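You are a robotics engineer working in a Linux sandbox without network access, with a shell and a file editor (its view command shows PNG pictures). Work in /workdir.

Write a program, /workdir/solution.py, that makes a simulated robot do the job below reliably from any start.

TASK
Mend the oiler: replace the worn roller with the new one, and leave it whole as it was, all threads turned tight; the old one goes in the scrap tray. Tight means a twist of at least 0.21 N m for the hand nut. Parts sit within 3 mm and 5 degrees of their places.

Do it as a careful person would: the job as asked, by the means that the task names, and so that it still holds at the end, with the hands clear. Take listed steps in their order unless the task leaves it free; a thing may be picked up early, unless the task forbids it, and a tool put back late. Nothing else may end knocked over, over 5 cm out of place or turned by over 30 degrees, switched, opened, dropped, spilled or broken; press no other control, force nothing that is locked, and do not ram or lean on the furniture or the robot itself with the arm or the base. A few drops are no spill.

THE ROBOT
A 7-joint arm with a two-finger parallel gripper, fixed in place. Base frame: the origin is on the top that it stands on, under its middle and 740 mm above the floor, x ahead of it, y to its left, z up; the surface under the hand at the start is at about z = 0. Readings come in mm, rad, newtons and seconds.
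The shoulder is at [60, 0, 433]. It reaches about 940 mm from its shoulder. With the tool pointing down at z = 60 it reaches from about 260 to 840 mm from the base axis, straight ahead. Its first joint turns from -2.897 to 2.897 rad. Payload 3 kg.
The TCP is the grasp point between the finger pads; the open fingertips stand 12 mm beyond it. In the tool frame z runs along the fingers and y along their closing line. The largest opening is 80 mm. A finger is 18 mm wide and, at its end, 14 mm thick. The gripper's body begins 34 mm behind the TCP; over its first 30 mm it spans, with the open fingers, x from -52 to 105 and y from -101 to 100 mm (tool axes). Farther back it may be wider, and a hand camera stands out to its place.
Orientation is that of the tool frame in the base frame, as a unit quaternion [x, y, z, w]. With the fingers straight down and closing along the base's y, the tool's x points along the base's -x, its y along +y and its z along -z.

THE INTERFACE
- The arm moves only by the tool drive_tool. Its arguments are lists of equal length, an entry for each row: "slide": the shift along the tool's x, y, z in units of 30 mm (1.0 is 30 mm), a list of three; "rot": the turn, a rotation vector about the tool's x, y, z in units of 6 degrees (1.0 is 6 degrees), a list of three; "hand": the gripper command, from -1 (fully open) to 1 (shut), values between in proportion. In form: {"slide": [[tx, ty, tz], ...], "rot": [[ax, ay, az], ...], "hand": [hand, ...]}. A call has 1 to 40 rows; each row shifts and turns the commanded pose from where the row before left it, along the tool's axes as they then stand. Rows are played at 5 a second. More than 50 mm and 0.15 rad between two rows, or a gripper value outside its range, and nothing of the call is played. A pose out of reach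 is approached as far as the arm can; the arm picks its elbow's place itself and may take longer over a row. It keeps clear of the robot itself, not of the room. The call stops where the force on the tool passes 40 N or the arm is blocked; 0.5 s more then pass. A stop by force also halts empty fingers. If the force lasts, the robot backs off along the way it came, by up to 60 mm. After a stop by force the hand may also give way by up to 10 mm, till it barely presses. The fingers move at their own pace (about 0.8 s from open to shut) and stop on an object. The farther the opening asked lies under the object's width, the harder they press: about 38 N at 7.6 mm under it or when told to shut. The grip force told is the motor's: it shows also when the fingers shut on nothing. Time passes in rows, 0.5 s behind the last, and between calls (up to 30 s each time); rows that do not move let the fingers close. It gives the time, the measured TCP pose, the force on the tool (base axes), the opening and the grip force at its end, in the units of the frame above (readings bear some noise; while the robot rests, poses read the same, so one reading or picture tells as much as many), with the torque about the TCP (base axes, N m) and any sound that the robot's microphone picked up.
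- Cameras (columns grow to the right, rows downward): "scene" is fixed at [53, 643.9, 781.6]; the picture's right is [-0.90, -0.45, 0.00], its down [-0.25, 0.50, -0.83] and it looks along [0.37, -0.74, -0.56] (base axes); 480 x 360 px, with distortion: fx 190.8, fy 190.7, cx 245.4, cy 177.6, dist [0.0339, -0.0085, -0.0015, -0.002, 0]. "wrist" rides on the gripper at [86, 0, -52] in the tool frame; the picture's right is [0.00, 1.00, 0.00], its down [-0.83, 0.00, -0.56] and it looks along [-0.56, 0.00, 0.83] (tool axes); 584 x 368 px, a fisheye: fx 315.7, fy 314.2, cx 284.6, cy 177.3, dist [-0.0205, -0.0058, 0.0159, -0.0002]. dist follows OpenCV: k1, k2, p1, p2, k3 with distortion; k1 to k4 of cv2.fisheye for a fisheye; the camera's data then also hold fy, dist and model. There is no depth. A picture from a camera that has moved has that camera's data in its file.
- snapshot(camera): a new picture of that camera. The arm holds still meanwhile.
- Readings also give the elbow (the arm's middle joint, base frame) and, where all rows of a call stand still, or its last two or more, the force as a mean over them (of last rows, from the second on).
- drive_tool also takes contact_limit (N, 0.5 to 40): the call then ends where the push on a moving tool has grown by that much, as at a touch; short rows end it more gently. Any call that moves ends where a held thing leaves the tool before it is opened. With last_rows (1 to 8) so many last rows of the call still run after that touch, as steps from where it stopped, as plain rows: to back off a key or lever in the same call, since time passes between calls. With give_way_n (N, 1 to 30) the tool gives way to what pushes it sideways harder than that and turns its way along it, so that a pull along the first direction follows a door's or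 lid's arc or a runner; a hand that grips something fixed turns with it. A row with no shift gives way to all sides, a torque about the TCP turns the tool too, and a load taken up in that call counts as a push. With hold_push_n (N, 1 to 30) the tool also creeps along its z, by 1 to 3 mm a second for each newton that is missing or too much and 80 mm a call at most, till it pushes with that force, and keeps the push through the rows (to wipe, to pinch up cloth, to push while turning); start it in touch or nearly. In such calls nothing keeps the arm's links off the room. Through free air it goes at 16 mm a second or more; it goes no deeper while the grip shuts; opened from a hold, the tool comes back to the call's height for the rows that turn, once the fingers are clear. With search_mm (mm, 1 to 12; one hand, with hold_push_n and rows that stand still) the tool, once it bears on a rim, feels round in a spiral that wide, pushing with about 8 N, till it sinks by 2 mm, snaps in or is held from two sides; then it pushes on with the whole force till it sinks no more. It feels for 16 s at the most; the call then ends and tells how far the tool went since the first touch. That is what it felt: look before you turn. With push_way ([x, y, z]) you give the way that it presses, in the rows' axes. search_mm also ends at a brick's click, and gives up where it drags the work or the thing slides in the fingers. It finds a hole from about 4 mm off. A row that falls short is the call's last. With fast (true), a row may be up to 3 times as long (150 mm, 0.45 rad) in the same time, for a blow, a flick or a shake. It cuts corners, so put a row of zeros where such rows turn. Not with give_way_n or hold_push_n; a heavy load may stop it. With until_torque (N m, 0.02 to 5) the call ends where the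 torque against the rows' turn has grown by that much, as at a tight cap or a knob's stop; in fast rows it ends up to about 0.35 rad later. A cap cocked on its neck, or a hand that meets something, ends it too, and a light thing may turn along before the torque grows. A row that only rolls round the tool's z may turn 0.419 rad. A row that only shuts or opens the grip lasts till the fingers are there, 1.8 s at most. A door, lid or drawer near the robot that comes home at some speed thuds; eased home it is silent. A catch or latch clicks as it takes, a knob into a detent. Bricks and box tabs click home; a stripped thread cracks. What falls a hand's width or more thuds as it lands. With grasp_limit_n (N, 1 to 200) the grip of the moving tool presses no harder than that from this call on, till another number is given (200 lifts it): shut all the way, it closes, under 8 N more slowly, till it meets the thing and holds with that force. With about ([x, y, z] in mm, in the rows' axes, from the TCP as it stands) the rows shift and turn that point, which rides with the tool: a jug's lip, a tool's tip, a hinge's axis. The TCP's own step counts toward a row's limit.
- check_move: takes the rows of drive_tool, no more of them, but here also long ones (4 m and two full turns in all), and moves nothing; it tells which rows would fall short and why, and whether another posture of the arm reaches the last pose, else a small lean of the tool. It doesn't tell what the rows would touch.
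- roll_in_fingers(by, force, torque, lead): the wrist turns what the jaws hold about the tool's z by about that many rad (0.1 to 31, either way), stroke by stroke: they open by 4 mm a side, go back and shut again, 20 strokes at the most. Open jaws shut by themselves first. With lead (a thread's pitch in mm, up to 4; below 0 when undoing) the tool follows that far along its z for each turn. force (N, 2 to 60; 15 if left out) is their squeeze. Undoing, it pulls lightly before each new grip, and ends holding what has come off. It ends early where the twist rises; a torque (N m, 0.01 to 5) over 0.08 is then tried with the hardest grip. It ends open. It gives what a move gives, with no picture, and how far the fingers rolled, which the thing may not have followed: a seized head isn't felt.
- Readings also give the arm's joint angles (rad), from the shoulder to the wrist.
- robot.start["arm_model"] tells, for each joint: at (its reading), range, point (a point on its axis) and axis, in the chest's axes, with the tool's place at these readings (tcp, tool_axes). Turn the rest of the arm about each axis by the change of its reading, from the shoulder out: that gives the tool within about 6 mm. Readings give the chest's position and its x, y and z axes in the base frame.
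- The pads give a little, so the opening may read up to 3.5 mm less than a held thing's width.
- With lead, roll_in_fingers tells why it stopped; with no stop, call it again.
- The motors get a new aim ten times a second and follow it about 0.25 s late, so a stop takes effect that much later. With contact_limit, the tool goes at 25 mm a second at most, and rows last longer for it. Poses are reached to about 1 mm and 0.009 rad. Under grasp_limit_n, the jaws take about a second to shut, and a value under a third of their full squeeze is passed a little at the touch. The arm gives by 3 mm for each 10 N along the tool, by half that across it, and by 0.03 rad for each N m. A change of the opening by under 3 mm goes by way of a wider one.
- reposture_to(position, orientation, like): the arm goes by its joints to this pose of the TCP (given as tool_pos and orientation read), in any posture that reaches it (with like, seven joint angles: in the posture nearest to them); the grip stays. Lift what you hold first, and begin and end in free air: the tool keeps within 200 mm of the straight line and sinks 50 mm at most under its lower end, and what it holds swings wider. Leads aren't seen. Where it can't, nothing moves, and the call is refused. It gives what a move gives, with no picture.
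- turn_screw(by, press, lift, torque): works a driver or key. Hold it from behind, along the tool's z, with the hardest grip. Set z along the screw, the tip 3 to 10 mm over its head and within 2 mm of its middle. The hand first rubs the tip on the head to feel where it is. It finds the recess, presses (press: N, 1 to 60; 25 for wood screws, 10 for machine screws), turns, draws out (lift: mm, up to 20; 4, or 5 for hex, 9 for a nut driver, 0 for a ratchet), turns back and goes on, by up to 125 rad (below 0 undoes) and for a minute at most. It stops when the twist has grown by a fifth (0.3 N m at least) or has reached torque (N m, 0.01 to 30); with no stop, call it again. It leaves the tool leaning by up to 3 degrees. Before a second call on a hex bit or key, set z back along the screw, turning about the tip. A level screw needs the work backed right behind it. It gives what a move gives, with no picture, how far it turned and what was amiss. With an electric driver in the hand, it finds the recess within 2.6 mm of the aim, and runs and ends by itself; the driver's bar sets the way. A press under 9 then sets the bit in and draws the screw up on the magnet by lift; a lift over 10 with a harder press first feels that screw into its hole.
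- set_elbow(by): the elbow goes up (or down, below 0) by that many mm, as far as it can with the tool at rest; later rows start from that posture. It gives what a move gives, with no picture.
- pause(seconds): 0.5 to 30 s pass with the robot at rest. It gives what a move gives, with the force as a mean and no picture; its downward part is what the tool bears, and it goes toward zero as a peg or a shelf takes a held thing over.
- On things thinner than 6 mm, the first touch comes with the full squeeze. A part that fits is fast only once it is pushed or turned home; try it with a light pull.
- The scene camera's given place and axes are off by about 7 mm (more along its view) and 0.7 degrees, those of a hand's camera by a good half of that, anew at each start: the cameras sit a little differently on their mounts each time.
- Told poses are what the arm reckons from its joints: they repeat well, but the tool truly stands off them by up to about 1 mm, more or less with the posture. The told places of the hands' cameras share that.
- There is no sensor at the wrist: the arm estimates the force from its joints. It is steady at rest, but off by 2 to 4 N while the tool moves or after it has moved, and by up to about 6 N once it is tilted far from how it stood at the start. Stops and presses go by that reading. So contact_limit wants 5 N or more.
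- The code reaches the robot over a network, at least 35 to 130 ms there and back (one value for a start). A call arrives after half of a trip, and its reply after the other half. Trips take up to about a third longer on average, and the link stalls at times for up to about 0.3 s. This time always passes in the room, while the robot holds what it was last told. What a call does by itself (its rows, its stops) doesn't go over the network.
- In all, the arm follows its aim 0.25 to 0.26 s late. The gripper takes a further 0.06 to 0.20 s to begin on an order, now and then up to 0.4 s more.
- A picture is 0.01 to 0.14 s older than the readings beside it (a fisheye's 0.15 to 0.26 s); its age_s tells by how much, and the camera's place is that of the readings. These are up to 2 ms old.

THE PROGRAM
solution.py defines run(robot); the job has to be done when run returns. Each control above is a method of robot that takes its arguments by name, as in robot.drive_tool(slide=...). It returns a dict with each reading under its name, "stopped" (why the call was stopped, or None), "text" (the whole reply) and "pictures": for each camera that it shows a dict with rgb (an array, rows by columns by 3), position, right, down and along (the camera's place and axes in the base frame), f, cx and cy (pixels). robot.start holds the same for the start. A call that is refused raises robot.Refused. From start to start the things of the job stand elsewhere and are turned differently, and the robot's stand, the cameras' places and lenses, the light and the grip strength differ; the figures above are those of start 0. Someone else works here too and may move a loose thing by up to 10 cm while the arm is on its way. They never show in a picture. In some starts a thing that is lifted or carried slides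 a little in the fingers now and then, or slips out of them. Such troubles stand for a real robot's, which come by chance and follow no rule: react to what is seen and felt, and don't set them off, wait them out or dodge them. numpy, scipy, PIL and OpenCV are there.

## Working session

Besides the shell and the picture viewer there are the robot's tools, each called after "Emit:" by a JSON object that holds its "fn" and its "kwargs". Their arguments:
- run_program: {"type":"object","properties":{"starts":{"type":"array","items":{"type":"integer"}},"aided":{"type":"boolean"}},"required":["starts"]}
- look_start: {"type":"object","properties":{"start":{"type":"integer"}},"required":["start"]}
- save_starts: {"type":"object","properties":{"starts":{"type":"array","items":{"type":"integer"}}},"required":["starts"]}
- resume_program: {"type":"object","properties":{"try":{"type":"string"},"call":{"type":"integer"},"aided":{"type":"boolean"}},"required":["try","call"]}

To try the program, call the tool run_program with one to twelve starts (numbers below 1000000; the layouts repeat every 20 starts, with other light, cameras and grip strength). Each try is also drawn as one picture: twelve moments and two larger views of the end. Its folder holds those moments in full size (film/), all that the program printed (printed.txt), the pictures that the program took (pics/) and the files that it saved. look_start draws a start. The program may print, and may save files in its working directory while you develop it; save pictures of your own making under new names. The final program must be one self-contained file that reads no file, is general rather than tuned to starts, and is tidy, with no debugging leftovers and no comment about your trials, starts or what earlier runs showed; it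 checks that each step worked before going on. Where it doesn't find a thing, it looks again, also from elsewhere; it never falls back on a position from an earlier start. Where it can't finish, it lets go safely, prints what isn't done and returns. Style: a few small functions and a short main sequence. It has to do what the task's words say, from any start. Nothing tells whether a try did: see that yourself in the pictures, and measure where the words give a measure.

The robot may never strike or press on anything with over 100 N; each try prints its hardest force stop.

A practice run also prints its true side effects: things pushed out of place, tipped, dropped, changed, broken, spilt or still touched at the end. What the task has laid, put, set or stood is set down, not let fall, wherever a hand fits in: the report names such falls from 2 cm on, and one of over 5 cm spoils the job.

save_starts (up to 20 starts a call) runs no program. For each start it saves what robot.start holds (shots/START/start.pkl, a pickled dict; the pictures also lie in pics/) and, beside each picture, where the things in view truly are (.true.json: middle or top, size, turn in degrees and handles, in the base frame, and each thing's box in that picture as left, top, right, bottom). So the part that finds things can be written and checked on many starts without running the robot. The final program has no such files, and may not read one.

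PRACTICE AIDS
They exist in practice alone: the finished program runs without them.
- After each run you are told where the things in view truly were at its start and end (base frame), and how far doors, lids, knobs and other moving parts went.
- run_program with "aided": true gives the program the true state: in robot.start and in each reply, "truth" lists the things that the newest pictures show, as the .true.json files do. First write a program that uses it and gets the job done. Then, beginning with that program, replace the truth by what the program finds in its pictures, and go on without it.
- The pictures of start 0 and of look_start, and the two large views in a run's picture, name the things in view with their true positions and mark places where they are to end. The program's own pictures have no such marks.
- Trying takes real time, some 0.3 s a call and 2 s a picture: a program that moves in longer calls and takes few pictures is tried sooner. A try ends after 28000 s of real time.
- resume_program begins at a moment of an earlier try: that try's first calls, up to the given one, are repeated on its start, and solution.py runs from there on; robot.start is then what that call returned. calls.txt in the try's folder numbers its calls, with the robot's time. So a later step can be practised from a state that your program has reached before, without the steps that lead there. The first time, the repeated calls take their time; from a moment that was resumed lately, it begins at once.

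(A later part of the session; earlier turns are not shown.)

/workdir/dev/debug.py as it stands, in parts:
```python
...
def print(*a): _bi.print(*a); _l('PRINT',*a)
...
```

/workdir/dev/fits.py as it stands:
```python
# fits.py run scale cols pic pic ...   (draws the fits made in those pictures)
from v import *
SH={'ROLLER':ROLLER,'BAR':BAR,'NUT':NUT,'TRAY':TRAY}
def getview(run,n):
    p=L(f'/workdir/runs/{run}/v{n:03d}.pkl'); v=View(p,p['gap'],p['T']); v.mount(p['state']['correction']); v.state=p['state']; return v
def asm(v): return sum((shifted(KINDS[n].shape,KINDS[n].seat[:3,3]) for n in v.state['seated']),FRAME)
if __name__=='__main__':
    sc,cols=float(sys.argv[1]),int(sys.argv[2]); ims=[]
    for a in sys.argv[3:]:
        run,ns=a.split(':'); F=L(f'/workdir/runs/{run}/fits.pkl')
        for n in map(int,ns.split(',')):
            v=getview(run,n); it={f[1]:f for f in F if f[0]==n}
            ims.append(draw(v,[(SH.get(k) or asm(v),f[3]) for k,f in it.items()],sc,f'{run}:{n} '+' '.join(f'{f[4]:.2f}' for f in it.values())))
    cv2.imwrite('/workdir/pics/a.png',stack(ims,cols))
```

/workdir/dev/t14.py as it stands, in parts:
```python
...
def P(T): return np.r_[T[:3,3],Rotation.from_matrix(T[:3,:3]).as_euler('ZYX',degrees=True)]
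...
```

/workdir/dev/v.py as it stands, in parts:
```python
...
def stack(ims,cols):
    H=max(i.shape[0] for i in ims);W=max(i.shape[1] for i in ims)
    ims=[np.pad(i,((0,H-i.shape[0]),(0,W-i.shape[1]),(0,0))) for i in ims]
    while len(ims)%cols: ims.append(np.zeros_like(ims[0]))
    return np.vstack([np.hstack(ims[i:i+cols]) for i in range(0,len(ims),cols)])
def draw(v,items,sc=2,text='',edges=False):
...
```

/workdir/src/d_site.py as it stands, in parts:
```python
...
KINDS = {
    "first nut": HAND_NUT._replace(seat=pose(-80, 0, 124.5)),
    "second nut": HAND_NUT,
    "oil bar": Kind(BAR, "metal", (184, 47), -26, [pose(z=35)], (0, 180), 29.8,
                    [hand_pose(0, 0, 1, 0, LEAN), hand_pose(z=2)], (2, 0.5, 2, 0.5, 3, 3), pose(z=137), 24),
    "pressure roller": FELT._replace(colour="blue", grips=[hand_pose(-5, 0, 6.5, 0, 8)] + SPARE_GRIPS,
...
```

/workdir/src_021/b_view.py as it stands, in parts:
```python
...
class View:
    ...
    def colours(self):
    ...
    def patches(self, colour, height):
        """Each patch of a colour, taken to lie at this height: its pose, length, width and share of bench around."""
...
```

Emit:
{"fn": "run_program", "kwargs": {"starts": [20,21,23,24,25,27,28,29,30,33,37,38], "aided": true}}

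```text
start 20: the program ran to its end; ended at 1000 s after 511 calls; force stops 0; side effects: none; picture: runs/021_start20/film.png
truly, at the start (base frame, mm): new roller middle [508.0, -51.0, 21.0], turned 158.0 degrees; pressure roller middle [456.0, -180.0, 79.0], turned -45.0 degrees; oil bar middle [456.0, -180.0, 126.0], turned -45.0 degrees; hand nut middle [400.0, -124.0, 122.0], turned -45.0 degrees; hand nut middle [513.0, -237.0, 122.0], turned -45.0 degrees; worn roller middle [456.0, -180.0, 37.0], turned -45.0 degrees; scrap tray top [714.0, -311.0, 4.0], turned -48.0 degrees; pawl middle [275.0, -389.0, 14.0], turned -44.0 degrees
truly, at the end (base frame, mm): new roller middle [456.0, -180.0, 37.0], turned -45.0 degrees; pressure roller middle [456.0, -180.0, 79.0], turned -45.0 degrees; oil bar middle [456.0, -181.0, 126.0], turned -45.0 degrees; hand nut middle [400.0, -124.0, 121.0], turned 128.0 degrees; hand nut middle [513.0, -237.0, 121.0], turned -71.0 degrees; worn roller middle [714.0, -311.0, 25.0], turned 132.0 degrees; scrap tray top [714.0, -311.0, 4.0], turned -48.0 degrees; pawl middle [275.0, -389.0, 14.0], turned -44.0 degrees; leaflet middle [758.0, -30.0, 133.0], turned -40.0 degrees; scrap tray middle [714.0, -311.0, 18.0], turned -48.0 degrees
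The first nut: the arm was stopped on its way.
The oiler is mended.
END real 1337 cpu 58

start 21: the program ran to its end; ended at 1020 s after 552 calls; force stops 0; side effects: none; picture: runs/021_start21/film.png
truly, at the start (base frame, mm): new roller middle [327.0, 144.0, 21.0], turned -44.0 degrees; pressure roller middle [550.0, 145.0, 79.0], turned 0.0 degrees; oil bar middle [550.0, 145.0, 126.0], turned 0.0 degrees; hand nut middle [470.0, 145.0, 122.0], turned 0.0 degrees; hand nut middle [630.0, 145.0, 122.0], turned 0.0 degrees; worn roller middle [550.0, 145.0, 37.0], turned 0.0 degrees; scrap tray top [825.0, 235.0, 4.0], turned -3.0 degrees; pawl middle [569.0, -130.0, 14.0], turned 1.0 degrees
truly, at the end (base frame, mm): new roller middle [550.0, 145.0, 37.0], turned 180.0 degrees; pressure roller middle [549.0, 145.0, 79.0], turned 0.0 degrees; oil bar middle [550.0, 145.0, 126.0], turned 0.0 degrees; hand nut middle [470.0, 145.0, 121.0], turned -96.0 degrees; hand nut middle [630.0, 145.0, 121.0], turned 4.0 degrees; worn roller middle [810.0, 244.0, 25.0], turned 177.0 degrees; scrap tray top [825.0, 235.0, 4.0], turned -3.0 degrees; pawl middle [569.0, -130.0, 14.0], turned 1.0 degrees; scrap tray middle [825.0, 235.0, 18.0], turned -3.0 degrees
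The pressure roller: the arm was stopped on its way.
The new roller: the new roller is not where it was.
The oiler is mended.
END real 1373 cpu 73

start 23: the program ran to its end; ended at 909 s after 450 calls; force stops 0; side effects: none; picture: runs/021_start23/film.png
truly, at the start (base frame, mm): new roller middle [77.0, -232.0, 21.0], turned -56.0 degrees; pressure roller middle [95.0, -550.0, 79.0], turned -90.0 degrees; oil bar middle [95.0, -550.0, 126.0], turned -90.0 degrees; hand nut middle [95.0, -470.0, 122.0], turned -90.0 degrees; hand nut middle [95.0, -630.0, 122.0], turned -90.0 degrees; worn roller middle [95.0, -550.0, 37.0], turned -90.0 degrees; scrap tray top [185.0, -825.0, 4.0], turned -93.0 degrees; leaflet middle [430.0, -573.0, 133.0], turned -95.0 degrees
truly, at the end (base frame, mm): new roller middle [95.0, -549.0, 37.0], turned -90.0 degrees; pressure roller middle [96.0, -550.0, 79.0], turned -90.0 degrees; oil bar middle [96.0, -550.0, 126.0], turned -90.0 degrees; hand nut middle [95.0, -470.0, 121.0], turned -129.0 degrees; hand nut middle [95.0, -630.0, 121.0], turned -46.0 degrees; worn roller middle [186.0, -815.0, 25.0], turned 87.0 degrees; scrap tray top [185.0, -825.0, 4.0], turned -93.0 degrees; leaflet middle [430.0, -573.0, 133.0], turned -95.0 degrees; scrap tray middle [185.0, -825.0, 18.0], turned -93.0 degrees
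The oiler is mended.
END real 1197 cpu 40

start 24: the program ran to its end; ended at 958 s after 508 calls; force stops 0; side effects: none; picture: runs/021_start24/film.png
truly, at the start (base frame, mm): new roller middle [432.0, 82.0, 21.0], turned -116.0 degrees; pressure roller middle [500.0, 245.0, 79.0], turned 0.0 degrees; oil bar middle [500.0, 245.0, 126.0], turned 0.0 degrees; hand nut middle [420.0, 245.0, 122.0], turned 0.0 degrees; hand nut middle [580.0, 245.0, 122.0], turned 0.0 degrees; worn roller middle [500.0, 245.0, 37.0], turned 0.0 degrees; scrap tray top [775.0, 335.0, 4.0], turned -3.0 degrees; pawl middle [519.0, -30.0, 14.0], turned 1.0 degrees
truly, at the end (base frame, mm): new roller middle [500.0, 245.0, 37.0], turned -180.0 degrees; pressure roller middle [500.0, 244.0, 79.0], turned 0.0 degrees; oil bar middle [500.0, 245.0, 126.0], turned 0.0 degrees; hand nut middle [420.0, 245.0, 121.0], turned -114.0 degrees; hand nut middle [580.0, 245.0, 121.0], turned 128.0 degrees; worn roller middle [776.0, 334.0, 25.0], turned 177.0 degrees; scrap tray top [775.0, 335.0, 4.0], turned -3.0 degrees; pawl middle [519.0, -30.0, 14.0], turned 1.0 degrees; scrap tray middle [775.0, 335.0, 18.0], turned -3.0 degrees
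The second nut: the arm was stopped on its way.
The second nut: it no longer lies right in the fingers.
The oiler is mended.
END real 1314 cpu 61

start 25: the program ran to its end; ended at 1215 s after 489 calls; force stops 2, the hardest at 40 N; side effects: none; picture: runs/021_start25/film.png
truly, at the start (base frame, mm): new roller middle [383.0, 73.0, 21.0], turned -90.0 degrees; pressure roller middle [491.0, -216.0, 79.0], turned -45.0 degrees; oil bar middle [491.0, -216.0, 126.0], turned -45.0 degrees; hand nut middle [435.0, -159.0, 122.0], turned -45.0 degrees; hand nut middle [548.0, -272.0, 122.0], turned -45.0 degrees; worn roller middle [491.0, -216.0, 37.0], turned -45.0 degrees; scrap tray top [750.0, -346.0, 4.0], turned -48.0 degrees; leaflet middle [804.0, -68.0, 133.0], turned -39.0 degrees
truly, at the end (base frame, mm): new roller middle [492.0, -216.0, 37.0], turned 135.0 degrees; pressure roller middle [491.0, -215.0, 79.0], turned -45.0 degrees; oil bar middle [492.0, -216.0, 126.0], turned -45.0 degrees; hand nut middle [435.0, -159.0, 121.0], turned -30.0 degrees; hand nut middle [548.0, -272.0, 121.0], turned 151.0 degrees; worn roller middle [750.0, -347.0, 25.0], turned 132.0 degrees; scrap tray top [750.0, -346.0, 4.0], turned -48.0 degrees; pawl middle [311.0, -424.0, 14.0], turned -44.0 degrees; scrap tray middle [750.0, -346.0, 18.0], turned -48.0 degrees; leaflet middle [804.0, -68.0, 133.0], turned -39.0 degrees
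The first nut: it did not come tight.
The oiler is mended.
END real 1631 cpu 37

start 27: the program ran to its end; ended at 512 s after 455 calls; force stops 1, the hardest at 40 N; side effects: none; picture: runs/021_start27/film.png
truly, at the start (base frame, mm): new roller middle [378.0, 247.0, 21.0], turned 102.0 degrees; pressure roller middle [550.0, 145.0, 79.0], turned 0.0 degrees; oil bar middle [550.0, 145.0, 126.0], turned 0.0 degrees; hand nut middle [470.0, 145.0, 122.0], turned 0.0 degrees; hand nut middle [630.0, 145.0, 122.0], turned 0.0 degrees; worn roller middle [550.0, 145.0, 37.0], turned 0.0 degrees; scrap tray top [825.0, 235.0, 4.0], turned -3.0 degrees; leaflet middle [489.0, 454.0, 133.0], turned 0.0 degrees; pawl middle [569.0, -130.0, 14.0], turned 1.0 degrees
truly, at the end (base frame, mm): new roller middle [550.0, 145.0, 37.0], turned 0.0 degrees; pressure roller middle [312.0, 273.0, 20.0], turned 0.0 degrees; oil bar middle [670.0, 25.0, 24.0], turned 0.0 degrees; hand nut middle [550.0, -15.0, 8.0], turned -16.0 degrees; hand nut middle [410.0, 4.0, 8.0], turned 59.0 degrees; worn roller middle [815.0, 233.0, 25.0], turned 177.0 degrees; scrap tray top [825.0, 235.0, 4.0], turned -3.0 degrees; leaflet middle [489.0, 454.0, 133.0], turned 0.0 degrees; pawl middle [569.0, -130.0, 14.0], turned 1.0 degrees
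The pressure roller: the arm was stopped on its way.
The pressure roller: the arm was stopped on its way.
Stopped: the pressure roller was not found. Not done: fit pressure roller, fit oil bar, screw_on second nut, screw_on first nut
END real 840 cpu 44

start 28: the program ran to its end; ended at 1282 s after 615 calls; force stops 0; side effects: none; picture: runs/021_start28/film.png
truly, at the start (base frame, mm): new roller middle [345.0, 361.0, 21.0], turned -24.0 degrees; pressure roller middle [550.0, 245.0, 79.0], turned 0.0 degrees; oil bar middle [550.0, 245.0, 126.0], turned 0.0 degrees; hand nut middle [470.0, 245.0, 122.0], turned 0.0 degrees; hand nut middle [630.0, 245.0, 122.0], turned 0.0 degrees; worn roller middle [550.0, 245.0, 37.0], turned 0.0 degrees; scrap tray top [825.0, 335.0, 4.0], turned -3.0 degrees; pawl middle [569.0, -30.0, 14.0], turned 1.0 degrees
truly, at the end (base frame, mm): new roller middle [550.0, 245.0, 37.0], turned 0.0 degrees; pressure roller middle [550.0, 245.0, 79.0], turned 0.0 degrees; oil bar middle [550.0, 245.0, 126.0], turned 0.0 degrees; hand nut middle [470.0, 245.0, 121.0], turned -31.0 degrees; hand nut middle [630.0, 245.0, 121.0], turned 31.0 degrees; worn roller middle [809.0, 326.0, 25.0], turned 177.0 degrees; scrap tray top [825.0, 335.0, 4.0], turned -3.0 degrees
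The second nut: it did not come tight.
The first nut: the arm was stopped on its way.
The first nut: the arm was stopped on its way.
The first nut: the arm was stopped on its way.
The first nut: the arm was stopped on its way.
The first nut: the arm was stopped on its way.
The first nut: the arm was stopped on its way.
The first nut: the arm was stopped on its way.
The first nut: the arm was stopped on its way.
Stopped: the first nut could not be dealt with. Not done: screw_on first nut
END real 1724 cpu 55

start 29: the program ran to its end; ended at 543 s after 342 calls; force stops 0; side effects: oil nut0 on the floor; picture: runs/021_start29/film.png
truly, at the start (base frame, mm): new roller middle [228.0, 683.0, 21.0], turned -17.0 degrees; pressure roller middle [245.0, 400.0, 79.0], turned -90.0 degrees; oil bar middle [245.0, 400.0, 126.0], turned -90.0 degrees; hand nut middle [245.0, 480.0, 122.0], turned -90.0 degrees; hand nut middle [245.0, 320.0, 122.0], turned -90.0 degrees; worn roller middle [245.0, 400.0, 37.0], turned -90.0 degrees; scrap tray top [335.0, 125.0, 4.0], turned -93.0 degrees; leaflet middle [520.0, 377.0, 133.0], turned -88.0 degrees; scrap tray middle [335.0, 125.0, 18.0], turned -93.0 degrees
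truly, at the end (base frame, mm): new roller middle [245.0, 400.0, 37.0], turned -90.0 degrees; pressure roller middle [245.0, 400.0, 79.0], turned -90.0 degrees; oil bar middle [68.0, 487.0, 34.0], turned -105.0 degrees; hand nut middle [-1062.0, 481.0, -732.0], turned -114.0 degrees; worn roller middle [335.0, 125.0, 25.0], turned -93.0 degrees; scrap tray top [335.0, 125.0, 4.0], turned -93.0 degrees; pawl middle [-30.0, 380.0, 14.0], turned -89.0 degrees; scrap tray middle [335.0, 125.0, 18.0], turned -93.0 degrees
The oil bar: the arm was stopped on its way.
The oil bar: the oil bar is not where it was.
The oil bar: the oil bar is not where it was.
The oil bar: the oil bar is not where it was.
The oil bar: the oil bar is not where it was.
The oil bar: the oil bar is not where it was.
The oil bar: the oil bar is not where it was.
The oil bar: the oil bar is not where it was.
The oil bar: the oil bar is not where it was.
Stopped: the oil bar could not be dealt with. Not done: fit oil bar, screw_on second nut, screw_on first nut
END real 793 cpu 37

start 30: the program ran to its end; ended at 859 s after 465 calls; force stops 0; side effects: none; picture: runs/021_start30/film.png
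truly, at the start (base frame, mm): new roller middle [341.0, 709.0, 21.0], turned 120.0 degrees; pressure roller middle [245.0, 400.0, 79.0], turned -90.0 degrees; oil bar middle [245.0, 400.0, 126.0], turned -90.0 degrees; hand nut middle [245.0, 480.0, 122.0], turned -90.0 degrees; hand nut middle [245.0, 320.0, 122.0], turned -90.0 degrees; worn roller middle [245.0, 400.0, 37.0], turned -90.0 degrees; scrap tray top [335.0, 125.0, 4.0], turned -93.0 degrees; leaflet middle [613.0, 429.0, 133.0], turned -102.0 degrees; scrap tray middle [335.0, 125.0, 18.0], turned -93.0 degrees
truly, at the end (base frame, mm): new roller middle [245.0, 400.0, 37.0], turned -90.0 degrees; pressure roller middle [245.0, 399.0, 79.0], turned -90.0 degrees; oil bar middle [245.0, 400.0, 126.0], turned -90.0 degrees; hand nut middle [245.0, 480.0, 121.0], turned -101.0 degrees; hand nut middle [245.0, 320.0, 121.0], turned -134.0 degrees; worn roller middle [335.0, 124.0, 25.0], turned -93.0 degrees; scrap tray top [335.0, 125.0, 4.0], turned -93.0 degrees; scrap tray middle [335.0, 125.0, 18.0], turned -93.0 degrees; leaflet middle [613.0, 429.0, 133.0], turned -102.0 degrees; pawl middle [-30.0, 380.0, 14.0], turned -89.0 degrees
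The new roller: the new roller is not where it was.
The oiler is mended.
END real 1179 cpu 47

start 33: the program ran to its end; ended at 1007 s after 538 calls; force stops 0; side effects: none; picture: runs/021_start33/film.png
truly, at the start (base frame, mm): new roller middle [454.0, -270.0, 21.0], turned 132.0 degrees; pressure roller middle [562.0, -216.0, 79.0], turned -45.0 degrees; oil bar middle [562.0, -216.0, 126.0], turned -45.0 degrees; hand nut middle [506.0, -159.0, 122.0], turned -45.0 degrees; hand nut middle [619.0, -272.0, 122.0], turned -45.0 degrees; worn roller middle [562.0, -216.0, 37.0], turned -45.0 degrees; scrap tray top [820.0, -346.0, 4.0], turned -48.0 degrees
truly, at the end (base frame, mm): new roller middle [562.0, -215.0, 37.0], turned 135.0 degrees; pressure roller middle [562.0, -215.0, 79.0], turned -45.0 degrees; oil bar middle [562.0, -216.0, 126.0], turned -45.0 degrees; hand nut middle [506.0, -159.0, 121.0], turned -91.0 degrees; hand nut middle [619.0, -272.0, 121.0], turned 22.0 degrees; worn roller middle [803.0, -340.0, 25.0], turned 132.0 degrees; scrap tray top [820.0, -347.0, 4.0], turned -48.0 degrees; pawl middle [382.0, -424.0, 14.0], turned -44.0 degrees; leaflet middle [842.0, -65.0, 133.0], turned -39.0 degrees; scrap tray middle [820.0, -347.0, 18.0], turned -48.0 degrees
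The first nut: the arm was stopped on its way.
The oiler is mended.
END real 1379 cpu 72

start 37: the program ran to its end; ended at 963 s after 562 calls; force stops 0; side effects: none; picture: runs/021_start37/film.png
truly, at the start (base frame, mm): new roller middle [369.0, 273.0, 21.0], turned 179.0 degrees; pressure roller middle [450.0, 145.0, 79.0], turned 0.0 degrees; oil bar middle [450.0, 145.0, 126.0], turned 0.0 degrees; hand nut middle [370.0, 145.0, 122.0], turned 0.0 degrees; hand nut middle [530.0, 145.0, 122.0], turned 0.0 degrees; worn roller middle [450.0, 145.0, 37.0], turned 0.0 degrees; scrap tray top [725.0, 235.0, 4.0], turned -3.0 degrees; pawl middle [469.0, -130.0, 14.0], turned 1.0 degrees
truly, at the end (base frame, mm): new roller middle [450.0, 145.0, 37.0], turned -180.0 degrees; pressure roller middle [450.0, 145.0, 79.0], turned 0.0 degrees; oil bar middle [451.0, 145.0, 126.0], turned 0.0 degrees; hand nut middle [370.0, 145.0, 121.0], turned -116.0 degrees; hand nut middle [530.0, 145.0, 121.0], turned -46.0 degrees; worn roller middle [725.0, 235.0, 25.0], turned 177.0 degrees; scrap tray top [725.0, 235.0, 4.0], turned -3.0 degrees; pawl middle [469.0, -130.0, 14.0], turned 1.0 degrees; leaflet middle [354.0, 465.0, 133.0], turned 9.0 degrees; scrap tray middle [725.0, 235.0, 18.0], turned -3.0 degrees
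The pressure roller: it stuck on the way down.
The oiler is mended.
END real 1334 cpu 64

start 38: the program ran to its end; ended at 838 s after 424 calls; force stops 0; side effects: none; picture: runs/021_start38/film.png
truly, at the start (base frame, mm): new roller middle [284.0, -135.0, 21.0], turned -111.0 degrees; pressure roller middle [491.0, -216.0, 79.0], turned -45.0 degrees; oil bar middle [491.0, -216.0, 126.0], turned -45.0 degrees; hand nut middle [435.0, -159.0, 122.0], turned -45.0 degrees; hand nut middle [548.0, -272.0, 122.0], turned -45.0 degrees; worn roller middle [491.0, -216.0, 37.0], turned -45.0 degrees; scrap tray top [750.0, -346.0, 4.0], turned -48.0 degrees; pawl middle [311.0, -424.0, 14.0], turned -44.0 degrees
truly, at the end (base frame, mm): new roller middle [491.0, -216.0, 37.0], turned 135.0 degrees; pressure roller middle [491.0, -215.0, 79.0], turned -45.0 degrees; oil bar middle [491.0, -216.0, 126.0], turned -45.0 degrees; hand nut middle [435.0, -159.0, 121.0], turned -129.0 degrees; hand nut middle [548.0, -272.0, 121.0], turned -68.0 degrees; worn roller middle [750.0, -347.0, 25.0], turned 132.0 degrees; scrap tray top [750.0, -347.0, 4.0], turned -48.0 degrees; pawl middle [311.0, -424.0, 14.0], turned -44.0 degrees; leaflet middle [622.0, 70.0, 133.0], turned -27.0 degrees; scrap tray middle [750.0, -347.0, 18.0], turned -48.0 degrees
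The oiler is mended.
END real 1167 cpu 36
```

```bash
cd /workdir && cat > dev/ctx.sh <<'EOF'
#!/bin/sh
# ctx.sh run pattern occurrence before after width
grep -v "check:" /workdir/runs/$1/log.txt | sed 's/stopped in row \([0-9]*\): the force on the tool changed by.*q37/CONTACT@\1 q37/; s/  */ /g; s/; the commanded.*q37/ q37/' > /tmp/l.txt
n=$(grep -n -F "$2" /tmp/l.txt | sed -n "${3:-1}p" | cut -d: -f1); sed -n "$((n-${4:-10})),$((n+${5:-10}))p" /tmp/l.txt | cut -c1-${6:-200}
EOF
chmod +x dev/ctx.sh; grep -h VERIFY runs/021_*/log.txt | sed 's/  */ /g' | paste - - ; echo; dev/ctx.sh 021_start27 "PRINT" 1 8 45
```

```text
 VERIFY [(121.0, -59.0)] [(121.0, -71.0)] 0.16 -0.02 0.01	 VERIFY [(121.0, 143.0)] [(121.0, 128.0)] -0.11 -0.03 0.12
 VERIFY [(121.0, 13.0)] [(121.0, 4.0)] -0.01 -0.16 0.01	 VERIFY [(121.0, -89.0)] [(121.0, -96.0)] 0.28 0.31 0.03
 VERIFY [(121.0, -36.0)] [(121.0, -46.0)] 0.16 -0.09 -0.09	 VERIFY [(121.0, -118.0)] [(121.0, -129.0)] 0.13 0.24 0.09
 VERIFY [(121.0, 137.0)] [(121.0, 128.0)] -0.11 0.02 -0.03	 VERIFY [(121.0, -107.0)] [(121.0, -114.0)] 0.13 -0.04 -0.09
 VERIFY [(121.0, 156.0)] [(121.0, 151.0)] 0.34 -0.06 -0.13	 VERIFY [(121.0, -30.0)] [(121.0, -30.0)] 0.05 -0.25 -0.12
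 VERIFY [(121.0, 31.0)] [(121.0, 31.0)] 0.16 0.21 0.1	 VERIFY [(121.0, -90.0)] [(121.0, -101.0)] -0.02 0.48 0.16
 VERIFY [(121.0, -123.0)] [(121.0, -134.0)] 0.06 0.09 -0.02	 VERIFY [(121.0, 31.0)] [(121.0, 22.0)] -0.09 0.19 0.02
 VERIFY [(121.0, -86.0)] [(121.0, -91.0)] -0.01 0.19 -0.14	 VERIFY [(121.0, -41.0)] [(121.0, -46.0)] 0.12 -0.23 -0.05
 VERIFY [(121.0, -101.0)] [(121.0, -116.0)] -0.08 0.29 0.05	 VERIFY [(121.0, -64.0)] [(121.0, -68.0)] -0.14 -0.19 0.02
 VERIFY [(121.0, -121.0)] [(121.0, -129.0)] 0.21 0.21 0.06	

 locate ROLLER [500.83 -75.25 78.64 1.36 -37.26 0.25] moved [27.59 1.15 -7.09 0.92 -2.59 0.66] q 0.32
 locate ROLLER [481.1 -74.32 54. -0.18 48.7 4.02] moved [18.47 2.21 1.45 4.57 13.35 -1.03] q 0.4
 locate ROLLER [491.04 -74.97 86.84 -2.27 -65.6 5.89] moved [ 22.57 1.51 -2.16 3.67 -15.98 -0.73] q 0.29
 locate ROLLER [482.55 -78.49 43.22 4.69 52.66 2.22] moved [28.51 -1.99 1.84 -0.95 2.38 2.48] q 0.51
 INHAND pressure roller [49.51 -1.28 -2.66 1.96 8.89 0.08] oil [ -30.21 -221.85 64.01 0.57 9.05 2.05] truth [([519.0, -74.0, 46.0], 3.0, 23)]
== park [] real 655
 442.9 #247 drive n26 [372.0, 163.0, 167.6] F [-0.3, 2.8, -5.0] Tz -0.28 gap 26.1 44.1 stopped in row 18: the force on the tool passed its limit at 40 N (the readings are from a q37 0.026 0.503 
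!! MISHAP in park : the arm was stopped on its way
PRINT The pressure roller: the arm was stopped on its way.
== recover ['pressure roller'] real 665
 443.8 #248 drive n1 [372.3, 162.9, 167.8] F [0.0, 1.5, -0.1] Tz -0.23 gap 41.1 0.1 q37 0.026 0.504 
 445.4 #249 drive n5 25 [372.0, 162.5, 177.9] F [0.1, 1.5, 0.3] Tz -0.23 gap 41.1 0.1 q37 0.03 0.499 
 447.9 #251 drive n9 [442.9, 170.8, 176.9] F [1.6, 2.2, 1.1] Tz 0.07 gap 41.1 0.0 q37 0.051 0.028 
 PIC 34
 POSTURE pressure roller [422.34 256.48 17.84 64.66 -0.39 77.3 ] 0.89 truth [([422.0, 256.0, 20.0], -115.0, 78)]
 452.1 #254 drive n8 [392.2, 237.7, 146.8] F [-0.3, 1.2, 1.8] Tz 0.01 gap 41.1 0.1 q37 0.096 0.108 
 PIC 35
 POSTURE pressure roller [423.22 256.66 17.51 65.19 -0.14 77.7 ] 0.88 truth [([422.0, 256.0, 20.0], -115.0, 78)]
== take ['pressure roller'] real 683
 457.2 #257 drive n11 [451.4, 243.5, 99.3] F [0.6, 3.3, 2.0] Tz -0.14 gap 41.1 0.0 q37 0.466 -0.773 
 458.2 #258 drive n1 [451.4, 243.5, 99.3] F [0.4, 3.1, 1.6] Tz -0.21 gap 50.1 0.1 q37 0.466 -0.773 
 PIC 36
 locate ROLLER [422.54 256.23 19.05 64.76 0.33 76.61] moved [-0.67 1.6 -0.1 -1.09 -0.31 -0.56] q 0.83
 459.8 #260 drive n2 [449.6, 243.6, 94.0] F [0.2, 1.6, 1.0] Tz -0.13 gap 50.1 0.1 q37 0.461 -0.766 
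 464.0 #261 drive n18 10 [426.0, 255.2, 28.3] F [0.4, 2.6, 1.7] Tz -0.04 gap 50.1 0.0 q37 0.396 -0.738 
 465.4 #262 drive n1 [426.2, 255.0, 29.2] F [0.8, 0.8, 3.4] Tz -0.13 gap 39.0 43.3 q37 0.398 -0.738 
 468.6 #263 drive n13 20 [425.0, 255.3, 74.0] F [0.9, 2.4, -5.3] Tz -0.23 gap 39.0 44.2 q37 0.457 -0.735 
 PIC 37
 locate ROLLER [421.46 256.74 63.26 64.38 -0.27 78.04] moved [ 0.34 0.1 -0.23 0.34 -0.4 0.04] q 0.68
 INHAND pressure roller [-6.8 -0.45 -4.75 56.14 6.99 -3.89] oil [-128.39 112.56 64.25 64.25 -0.28 78.07] truth [([422.0, 256.0, 64.0], -115.0, 78)]
== park [] real 709
 477.4 #266 drive n26 [310.3, 216.7, 83.4] F [-0.8, 2.3, 0.0] Tz -0.41 gap 33.9 0.1 q37 0.737 -1.22 
 PIC 38
 locate ROLLER [ 317.8 224.43 74.81 -179.73 -2.06 28.61] moved [-7.27 -0.44 0.5 8.85 -1.66 0.87] q 0.3
 locate ROLLER [331.22 224.86 73.9 179.65 -0.56 33.99] moved [-20.7 -1.09 -0.18 14.23 -0.56 -0.29] q 0.39
 locate ROLLER [ 315.9 224.62 73.38 -171.73 -5.16 33.16] moved [-7.5 -0.13 -0.12 14.06 3.69 0.54] q 0.39
 locate ROLLER [304.19 226.62 77.92 175.14 11.91 11.53] moved [ 8.05 -0.49 4.81 -7.96 4.19 -0.17] q 0.28
 locate ROLLER [ 317.42 226.03 72.81 -161.98 -11.86 30.32] moved [-11.63 0.46 1.23 13.74 7.08 1.46] q 0.34
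 locate ROLLER [310.07 225.41 80.64 165.1 13.2 6.87] moved [ 3.23 1.09 6.63 -10.37 -4.37 -0.6 ] q 0.1
 locate ROLLER [ 317.34 222.6 51.25 -155.06 -27.15 27.78] moved [-22.42 1.11 -17.04 14.61 1.17 1.62] q 0.39
 locate ROLLER [324.63 221.09 88.18 162.06 36.48 38.73] moved [-12.2 0.22 7.27 22.13 10. -0.69] q 0.28
 locate ROLLER [ 313.82 228.46 57.71 -146.44 -45.94 4.46] moved [-23.23 0.46 -7.16 -4.07 -7.82 -0.66] q 0.21
 locate ROLLER [317.34 224.52 92.44 146.8 33.95 -1.48] moved [-6.26 0.16 13.59 -9.85 -3.8 1.74] q 0.11
 INHAND pressure roller [-6.8 -0.45 -4.75 56.14 6.99 -3.89] oil [-239.39 79.89 75.52 -179.97 -0.21 19.74] truth [([312.0, 275.0, 21.0], 0.0, 119)]
 480.9 #268 drive n2 [310.3, 216.7, 83.2] F [-0.9, 2.6, 0.7] Tz -0.41 gap 0.0 33.2 stopped in row 1: the held thing left the tool q37 0.737 -1.22 
!! MISHAP in park : the arm was stopped on its way
PRINT The pressure roller: the arm was stopped on its way.
== recover ['pressure roller'] real 733
 481.9 #269 drive n1 [310.3, 216.7, 83.2] F [-0.8, 2.1, 0.6] Tz -0.41 gap 15.0 0.0 q37 0.737 -1.22 
 486.9 #270 drive n22 25 [310.4, 216.4, 174.8] F [-2.0, 2.6, -0.6] Tz -0.63 gap 15.0 0.0 q37 0.915 -1.175 
 491.9 #274 drive n15 [350.3, 159.1, 161.1] F [0.3, 2.3, 1.7] Tz 0.01 gap 15.0 0.1 q37 -0.744 0.468 
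 PIC 39
 PIC 40
 PIC 41
```

```bash
cd /workdir && dev/ctx.sh 021_start27 "PRINT" 1 32 -8; grep "PIC\|POSTURE" runs/021_start27/log.txt | tail -22 | tr '\n' ' ' | sed 's/  */ /g'; cd dev; python3 fits.py 0.8 3 021_start27:32,33,34,39,40,41,42,43,44
```

```text
== off_seat ['new roller'] real 624
 417.9 #234 drive n19 [548.7, 104.4, 139.7] F [0.0, 2.2, 1.7] Tz -0.11 gap 59.7 0.0 q37 0.443 -1.396 
 PIC 31
 locate oiler [550.46 144.99 -0.41 0.19 -0.02 -0.03] moved [ 0.33 0.53 0.48 -0.01 -0.01 0.06] q 0.67
 locate ROLLER [550.02 145.79 34.7 -0.01 -0.23 -1.21] moved [-0.42 0.78 -1.89 -1.18 -0.2 -0.2 ] q 0.83
 SEATED [-0.42 0.78 -1.89 -1.18 -0.2 -0.2 ]
 SEATED True
== persist ['pressure roller'] real 632
== take ['pressure roller'] real 632
 423.1 #238 drive n17 [465.5, -75.6, 97.9] F [0.4, 1.3, 0.6] Tz -0.05 gap 59.7 0.1 q37 -0.12 -0.26 
 423.9 #239 drive n1 [465.4, -75.5, 97.8] F [0.3, 1.3, 0.4] Tz -0.06 gap 59.7 0.2 q37 -0.12 -0.26 
 PIC 32
 locate ROLLER [470.85 -76.65 19.71 0.43 0.02 -0.02] moved [ 0.22 -0.93 -0.47 0. 0.04 0.3 ] q 0.87
 425.4 #241 drive n2 [466.2, -77.2, 92.5] F [1.4, 1.0, 0.7] Tz -0.09 gap 59.7 0.1 q37 -0.115 -0.265 
 429.4 #242 drive n17 10 [466.2, -76.6, 27.9] F [-1.7, 1.9, 0.1] Tz -0.06 gap 59.7 0.0 q37 -0.063 -0.281 
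 431.0 #243 drive n1 [466.0, -76.1, 27.8] F [-2.4, 3.7, 0.3] Tz -0.05 gap 39.6 43.9 q37 -0.07 -0.278 
 434.2 #244 drive n13 20 [465.9, -76.6, 72.5] F [-0.7, 1.2, -3.5] Tz -0.16 gap 39.6 44.2 q37 -0.099 -0.267 
 PIC 33
 locate ROLLER [475.86 -77.15 63.71 0.65 4.26 -1.23] moved [ 5.36 -0.55 -1. -1.11 3.93 0.15] q 0.1
 locate ROLLER [520.4 -77.44 63.2 0.7 9.03 2.02] moved [49.9 -1.26 -1.25 2.13 8.7 0.01] q 0.59
 locate ROLLER [482.99 -76.89 62.53 -0.86 -1.14 -3.2 ] moved [10.53 -0.34 -4.97 -3.19 8.57 -1.15] q 0.11
 locate ROLLER [477.41 -77.07 64.13 -0.75 10.88 -2.38] moved [ 8.17 -0.49 1.56 -2.03 0.57 -1.27] q 0.11
 locate ROLLER [509.51 -78.88 76.1 0.3 -24.27 -5.7 ] moved [37.19 -2.57 -5.02 -5.63 -2.59 -0.36] q 0.16
 locate ROLLER [477.33 -75.07 62.71 0.89 26.17 -10.74] moved [ 9.67 1.51 3.03 -10.78 3.8 0.66] q 0.02
 locate ROLLER [500.83 -75.25 78.64 1.36 -37.26 0.25] moved [27.59 1.15 -7.09 0.92 -2.59 0.66] q 0.32
 PIC 33 PIC 34 POSTURE pressure roller [422.34 256.48 17.84 64.66 -0.39 77.3 ] 0.89 truth [([422.0, 256.0, 20.0], -115.0, 78)] PIC 35 POSTURE pressure roller [423.22 256.66 17.51 65.19 -0.14 77.7 ] 0.88 truth [([422.0, 256.0, 20.0], -115.0, 78)] PIC 36 PIC 37 PIC 38 PIC 39 PIC 40 PIC 41 PIC 42 PIC 43 PIC 44 PIC 45 PIC 46 PIC 47 PIC 48 PIC 49 PIC 50 PIC 51 PIC 52 
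```

View /workdir/pics/a.png

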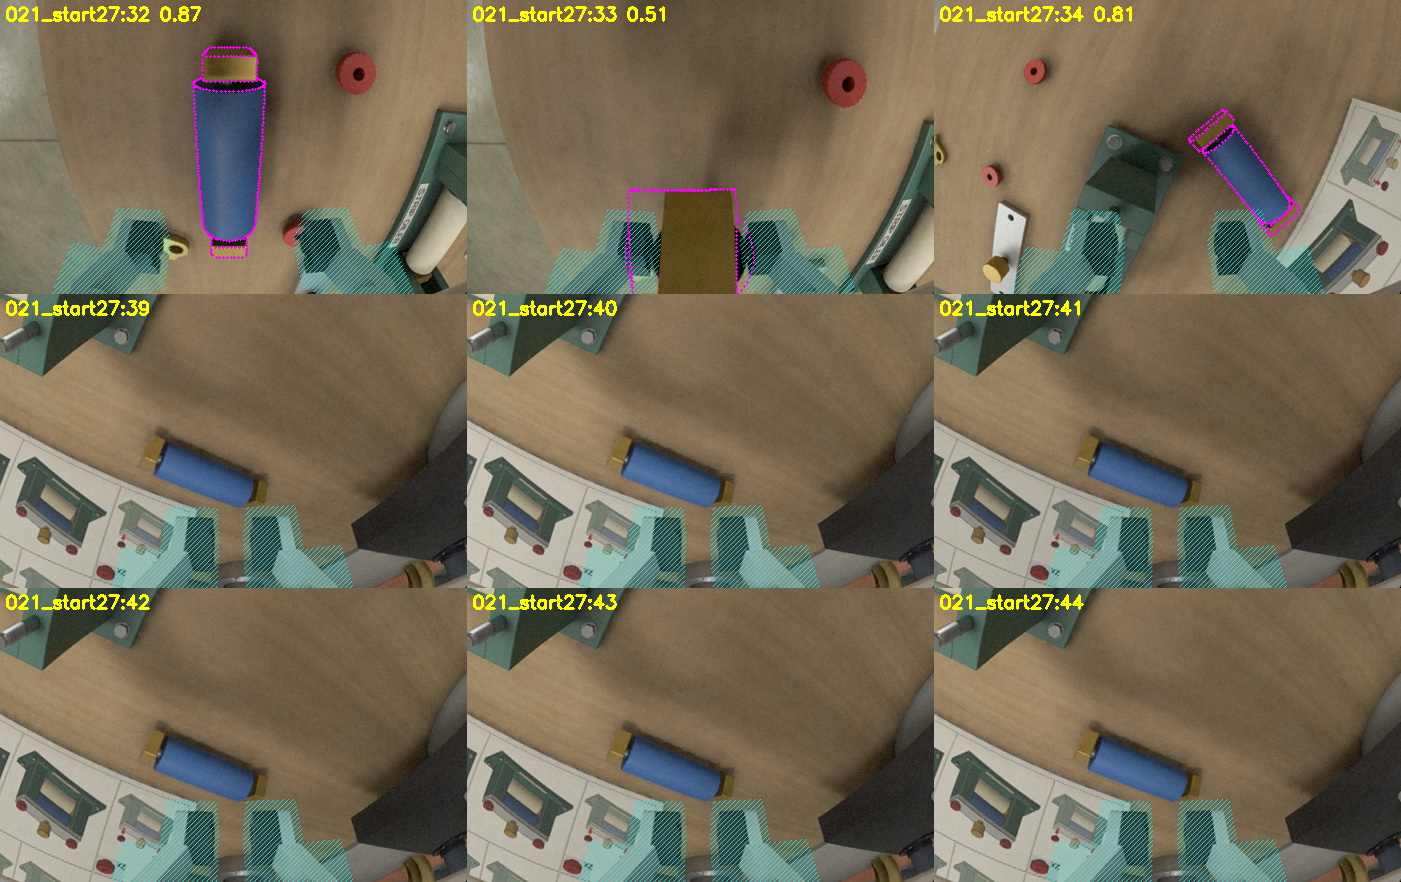

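```bash
cd /workdir && awk '/#274/{p=1} p' runs/021_start27/log.txt | cut -c1-130 | uniq -c | head -12; cd dev; cat > t21.py <<'EOF'
from t14 import *
v=getview('021_start27',39); k=KINDS['pressure roller']
for T,*s,b in v.patches('blue',21): print(P(T),s,b)
ims=[draw(v,[],1),np.uint8(v.colours['blue'][...,None]*[255,0,0]+v.colours['wood'][...,None]*[0,128,0])]
cv2.imwrite('/workdir/pics/a.png',stack(ims,2))
EOF
python3 t21.py; cd ..; dev/ctx.sh 021_start28 "PRINT" 1 40 32 170
```

```text
      1  491.9 #274 drive n15 [350.3, 159.1, 161.1] F [0.3, 2.3, 1.7] Tz 0.01 gap 15.0 0.1   q37 -0.744 0.468 
      1        PIC 39
      1        check: would fall short: row 3, 4, 5, 6, 7, 8, 9 (row 3: joint 6, 7 at its end (1 is at the shoulder); short by 13.0 
      1        check: would fall short: row 1, 2, 3 (row 1: joint 5, 6 at its end (1 is at the shoulder); short by 7.0 mm and 0.017 
      1        check: would fall short: row 4, 5, 6, 7, 8, 9 (row 4: joint 6, 7 at its end (1 is at the shoulder); short by 29.0 mm 
      1        check: would fall short: row 2, 3 (row 2: joint 5, 6 at its end (1 is at the shoulder); short by 59.0 mm and 0.122 ra
      1        check: would fall short: row 4, 5, 6, 7, 8 (row 4: joint 6, 7 at its end (1 is at the shoulder); short by 29.0 mm and
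      1        check: would fall short: row 2, 3 (row 2: joint 5, 6 at its end (1 is at the shoulder); short by 57.0 mm and 0.0 rad;
      1        check: would fall short: row 3, 4, 5, 6, 7, 8, 9 (row 3: joint 5, 6 at its end (1 is at the shoulder); short by 34.0 
      1        check: would fall short: row 1, 2, 3, 4 (row 1: joint 5, 6 at its end (1 is at the shoulder); short by 8.0 mm and 0.0
      1        check: would fall short: row 3, 4, 5, 6, 7, 8, 9 (row 3: joint 6, 7 at its end (1 is at the shoulder); short by 21.0 
      1        check: would fall short: row 2, 3, 4 (row 2: joint 5, 6 at its end (1 is at the shoulder); short by 81.0 mm and 0.07 
[482.97 532.73  21.   146.5    0.     0.  ] [76.26275634765625, 29.869312286376953] 0.0
[305.17 273.22  21.     0.18   0.     0.  ] [118.45069885253906, 54.200958251953125] 0.5714285714285714
 673.9 #369 drive n2 [630.2, 245.3, 152.3] F [-1.1, -0.6, 0.7] Tz -0.07 gap 39.3 0.0 q37 -0.227 -0.953 
 676.2 #370 drive n8 10 [630.5, 244.9, 130.2] F [-0.7, -0.7, 0.3] Tz 0.02 gap 39.3 0.1 q37 -0.211 -0.958 
 730.3 #371 roll_ n0 8 25 1.25 0.44 [630.9, 243.0, 129.9] F [-0.7, -1.1, -0.8] Tz -0.05 gap 43.2 0.1 q37 -0.401 1.677 ['fingers rolled: 7.994']
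 732.8 #372 drive n9 15 [630.7, 242.8, 159.9] F [-1.5, -1.0, -0.7] Tz -0.06 gap 43.2 0.1 q37 -0.433 1.696 
== straddle ['second nut'] real 1025
 738.0 #373 drive n23 [630.9, 245.5, 160.2] F [-1.0, -0.5, -0.3] Tz 0.05 gap 43.2 0.1 q37 0.112 -0.7 
 739.4 #374 drive n1 [630.8, 245.5, 160.1] F [-0.5, -0.5, -0.2] Tz 0.05 gap 39.0 0.1 q37 0.112 -0.698 
 740.4 #375 drive n2 [630.6, 244.9, 152.3] F [-1.4, 1.1, -0.7] Tz 0.07 gap 39.0 0.1 q37 0.11 -0.698 
 742.6 #376 drive n8 10 [630.8, 245.2, 130.0] F [-0.1, -0.4, 0.1] Tz 0.06 gap 39.0 0.0 q37 0.103 -0.691 
 797.5 #377 roll_ n0 8 25 1.25 0.44 [630.3, 244.5, 129.9] F [-1.9, -0.6, -0.1] Tz 0.09 gap 42.4 0.0 q37 0.452 -1.888 ['fingers rolled: 7.994']
 800.0 #378 drive n9 15 [630.6, 244.2, 160.1] F [-1.1, -0.4, -0.4] Tz -0.01 gap 42.4 0.0 q37 0.489 -1.909 
== straddle ['second nut'] real 1109
 803.4 #379 drive n14 [630.6, 244.6, 160.8] F [-1.3, 0.2, 0.3] Tz -0.08 gap 42.4 0.1 q37 0.222 -0.632 
 804.8 #380 drive n1 [630.6, 244.5, 160.6] F [-1.0, -0.3, -0.2] Tz -0.06 gap 39.3 0.0 q37 0.222 -0.632 
 805.8 #381 drive n2 [630.5, 245.4, 152.6] F [-0.8, -0.9, 0.9] Tz 0.02 gap 39.3 0.0 q37 0.216 -0.628 
 808.0 #382 drive n8 10 [630.9, 245.4, 130.8] F [-0.6, -0.5, 0.4] Tz 0.03 gap 39.3 0.1 q37 0.204 -0.62 
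 840.4 #383 roll_ n0 8 25 1.25 0.44 [629.0, 245.6, 132.0] F [-1.0, -0.2, 0.8] Tz 0.03 gap 42.1 0.1 q37 -0.101 0.838 ['fingers rolled: 7.994']
 842.8 #384 drive n9 15 [628.7, 245.2, 161.9] F [-1.5, 0.0, -0.4] Tz -0.05 gap 42.1 0.1 q37 -0.11 0.843 
== straddle ['second nut'] real 1158
 846.7 #385 drive n16 [629.8, 245.1, 160.8] F [-1.6, 0.5, 0.0] Tz -0.07 gap 42.1 0.0 q37 0.216 -0.632 
 848.0 #386 drive n1 [629.9, 245.2, 160.4] F [-1.0, 0.1, 0.9] Tz -0.06 gap 39.3 0.0 q37 0.216 -0.632 
 849.0 #387 drive n2 [630.4, 245.0, 152.4] F [-1.3, 0.2, 0.4] Tz -0.07 gap 39.3 0.1 q37 0.213 -0.63 
 851.3 #388 drive n8 10 [630.6, 244.5, 130.5] F [-0.7, 0.0, 1.2] Tz -0.01 gap 39.3 0.1 q37 0.201 -0.623 
 883.6 #389 roll_ n0 8 25 1.25 0.44 [629.4, 244.3, 131.5] F [-1.3, 0.0, -0.5] Tz 0.03 gap 42.4 0.2 q37 -0.101 0.84 ['fingers rolled: 7.994']
 886.1 #390 drive n9 15 [629.1, 244.7, 160.6] F [-1.6, -0.4, -0.5] Tz 0.03 gap 42.4 0.0 q37 -0.11 0.845 
== straddle ['second nut'] real 1208
 889.9 #391 drive n16 [631.2, 245.4, 161.1] F [-1.9, -0.1, 0.2] Tz 0.06 gap 42.4 0.1 q37 0.215 -0.632 
 891.3 #392 drive n1 [631.2, 245.2, 159.9] F [-1.4, -0.2, -0.1] Tz 0.07 gap 39.3 0.1 q37 0.213 -0.63 
 892.3 #393 drive n2 [630.1, 245.7, 152.5] F [-0.9, -1.3, 0.5] Tz 0.04 gap 39.3 0.0 q37 0.209 -0.627 
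 894.5 #394 drive n8 10 [630.6, 245.1, 130.5] F [0.0, 0.0, 0.8] Tz 0.18 gap 39.3 0.0 q37 0.197 -0.62 
 926.2 #395 roll_ n0 8 25 1.25 0.44 [631.3, 244.2, 132.3] F [-1.6, 0.3, 0.2] Tz 0.0 gap 42.1 0.0 q37 -0.108 0.84 ['fingers rolled: 7.994']
 928.6 #396 drive n9 15 [631.0, 244.2, 163.1] F [-1.4, -0.2, -1.4] Tz -0.11 gap 42.1 0.0 q37 -0.119 0.845 
== straddle ['second nut'] real 1255
 932.5 #397 drive n16 [630.4, 245.0, 160.4] F [-0.7, -0.4, 0.4] Tz 0.07 gap 42.1 0.1 q37 0.22 -0.639 
 933.9 #398 drive n1 [630.7, 245.0, 160.3] F [-1.3, -0.2, 0.7] Tz 0.05 gap 39.3 0.0 q37 0.22 -0.639 
 934.9 #399 drive n2 [630.2, 245.6, 152.4] F [-2.5, 0.3, 0.3] Tz 0.08 gap 39.3 0.0 q37 0.215 -0.635 
 937.1 #400 drive n8 10 [630.4, 244.9, 131.0] F [-0.6, 0.4, 0.2] Tz 0.06 gap 39.3 0.1 q37 0.202 -0.628 
 969.0 #401 roll_ n0 8 25 1.25 0.44 [629.9, 244.8, 132.2] F [-2.1, -0.9, 0.1] Tz -0.03 gap 42.1 0.0 q37 -0.105 0.836 ['fingers rolled: 7.994']
 971.5 #402 drive n9 15 [629.5, 245.0, 162.6] F [-1.1, 0.0, 0.8] Tz -0.15 gap 42.1 0.1 q37 -0.113 0.843 
!! MISHAP in tighten : it did not come tight
PRINT The second nut: it did not come tight.
== recover ['second nut'] real 1302
 972.5 #403 drive n1 [629.5, 245.0, 162.5] F [-1.1, -0.1, 1.2] Tz -0.15 gap 57.2 0.1 q37 -0.113 0.843 
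 974.3 #404 drive n6 25 [629.8, 245.2, 175.1] F [-1.3, 0.3, 0.2] Tz -0.07 gap 57.2 0.0 q37 -0.117 0.845 
== off_seat ['second nut'] real 1304
 979.3 #406 drive n21 [623.2, 201.7, 223.3] F [-0.4, -1.1, 1.1] Tz -0.09 gap 57.2 0.0 q37 0.389 -1.29 
 PIC 50
 locate oiler [550.3 245.1 -0.85 0.11 -0.05 -0.01] moved [-0.38 0.31 -0.65 -0. 0. -0.08] q 0.71
 locate NUT [630.3 245.38 123.79 0.11 0.05 0.73] moved [0.1 0.11 0.07 0.74 0.1 0. ] q 0.72
 SEATED [0.1 0.11 0.07 0.74 0.1 0. ]
== straddle ['second nut'] real 1311
 982.4 #408 drive n8 [630.6, 245.3, 159.9] F [0.0, -1.4, -0.2] Tz 0.09 gap 57.2 0.0 q37 0.175 -0.663 
 983.6 #409 drive n1 [630.6, 245.2, 159.9] F [-0.4, -1.0, -0.2] Tz 0.05 gap 39.3 0.0 q37 0.175 -0.663 
 984.6 #410 drive n2 [630.7, 245.2, 152.2] F [-1.3, -0.2, 0.6] Tz 0.08 gap 39.3 0.2 q37 0.171 -0.661 
 986.9 #411 drive n8 10 [630.3, 245.4, 129.7] F [-1.2, -0.8, 0.2] Tz 0.06 gap 39.3 0.0 q37 0.161 -0.653 
 987.7 #412 drive n1 [630.4, 245.3, 129.9] F [-1.3, -1.6, 0.4] Tz 0.04 gap 39.3 0.1 q37 0.161 -0.653 
 990.1 #413 drive n9 15 [630.8, 245.7, 160.3] F [-0.8, -0.3, 0.2] Tz -0.05 gap 39.3 0.1 q37 0.176 -0.661 
== tighten ['second nut'] real 1320
== straddle ['second nut'] real 1320
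 991.7 #414 drive n4 [630.9, 245.7, 160.2] F [-1.6, -0.8, -0.6] Tz -0.06 gap 39.3 0.0 q37 0.176 -0.661 
 992.5 #415 drive n1 [630.9, 245.7, 160.2] F [-2.2, -0.7, -0.5] Tz -0.06 gap 39.3 0.1 q37 0.176 -0.661 
 993.6 #416 drive n2 [630.4, 244.2, 152.7] F [-1.3, -0.9, -0.3] Tz 0.01 gap 39.3 0.0 q37 0.173 -0.661 
 995.8 #417 drive n8 10 [629.9, 244.5, 130.5] F [-1.5, -0.9, 0.1] Tz -0.07 gap 39.3 0.0 q37 0.162 -0.653 
1028.1 #418 roll_ n0 8 25 1.25 0.44 [630.4, 244.9, 131.7] F [-0.1, -0.1, -0.5] Tz 0.07 gap 42.4 0.0 q37 -0.119 0.819 ['fingers rolled: 7.994']
1030.5 #419 drive n9 15 [630.7, 245.0, 162.4] F [-0.7, -1.0, 0.4] Tz 0.01 gap 42.4 0.0 q37 -0.129 0.827 
== straddle ['second nut'] real 1361
1034.4 #420 drive n16 [630.4, 244.6, 160.2] F [-0.9, 0.0, -0.3] Tz -0.05 gap 42.4 0.0 q37 0.195 -0.649 
1035.2 #421 drive n1 [630.4, 244.6, 160.2] F [-0.7, -0.9, -0.2] Tz -0.06 gap 39.3 0.1 q37 0.195 -0.649 
1036.2 #422 drive n2 [630.8, 244.7, 152.8] F [-0.7, -0.6, 0.0] Tz -0.07 gap 39.3 0.2 q37 0.192 -0.648 
1038.5 #423 drive n8 10 [631.1, 245.4, 130.9] F [-0.1, -0.1, 0.6] Tz 0.12 gap 39.3 0.1 q37 0.182 -0.639 
1066.4 #424 roll_ n0 8 25 1.25 0.44 [629.7, 244.5, 130.6] F [-1.3, -0.4, -0.5] Tz 0.11 gap 42.4 0.1 the twist at the wrist rose to the torque asked for q37 0.126 -0.286 [
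1068.8 #425 drive n9 15 [629.6, 244.2, 160.8] F [-0.6, -0.8, 0.5] Tz 0.05 gap 42.4 0.1 q37 0.138 -0.293 
 PIC 51
```

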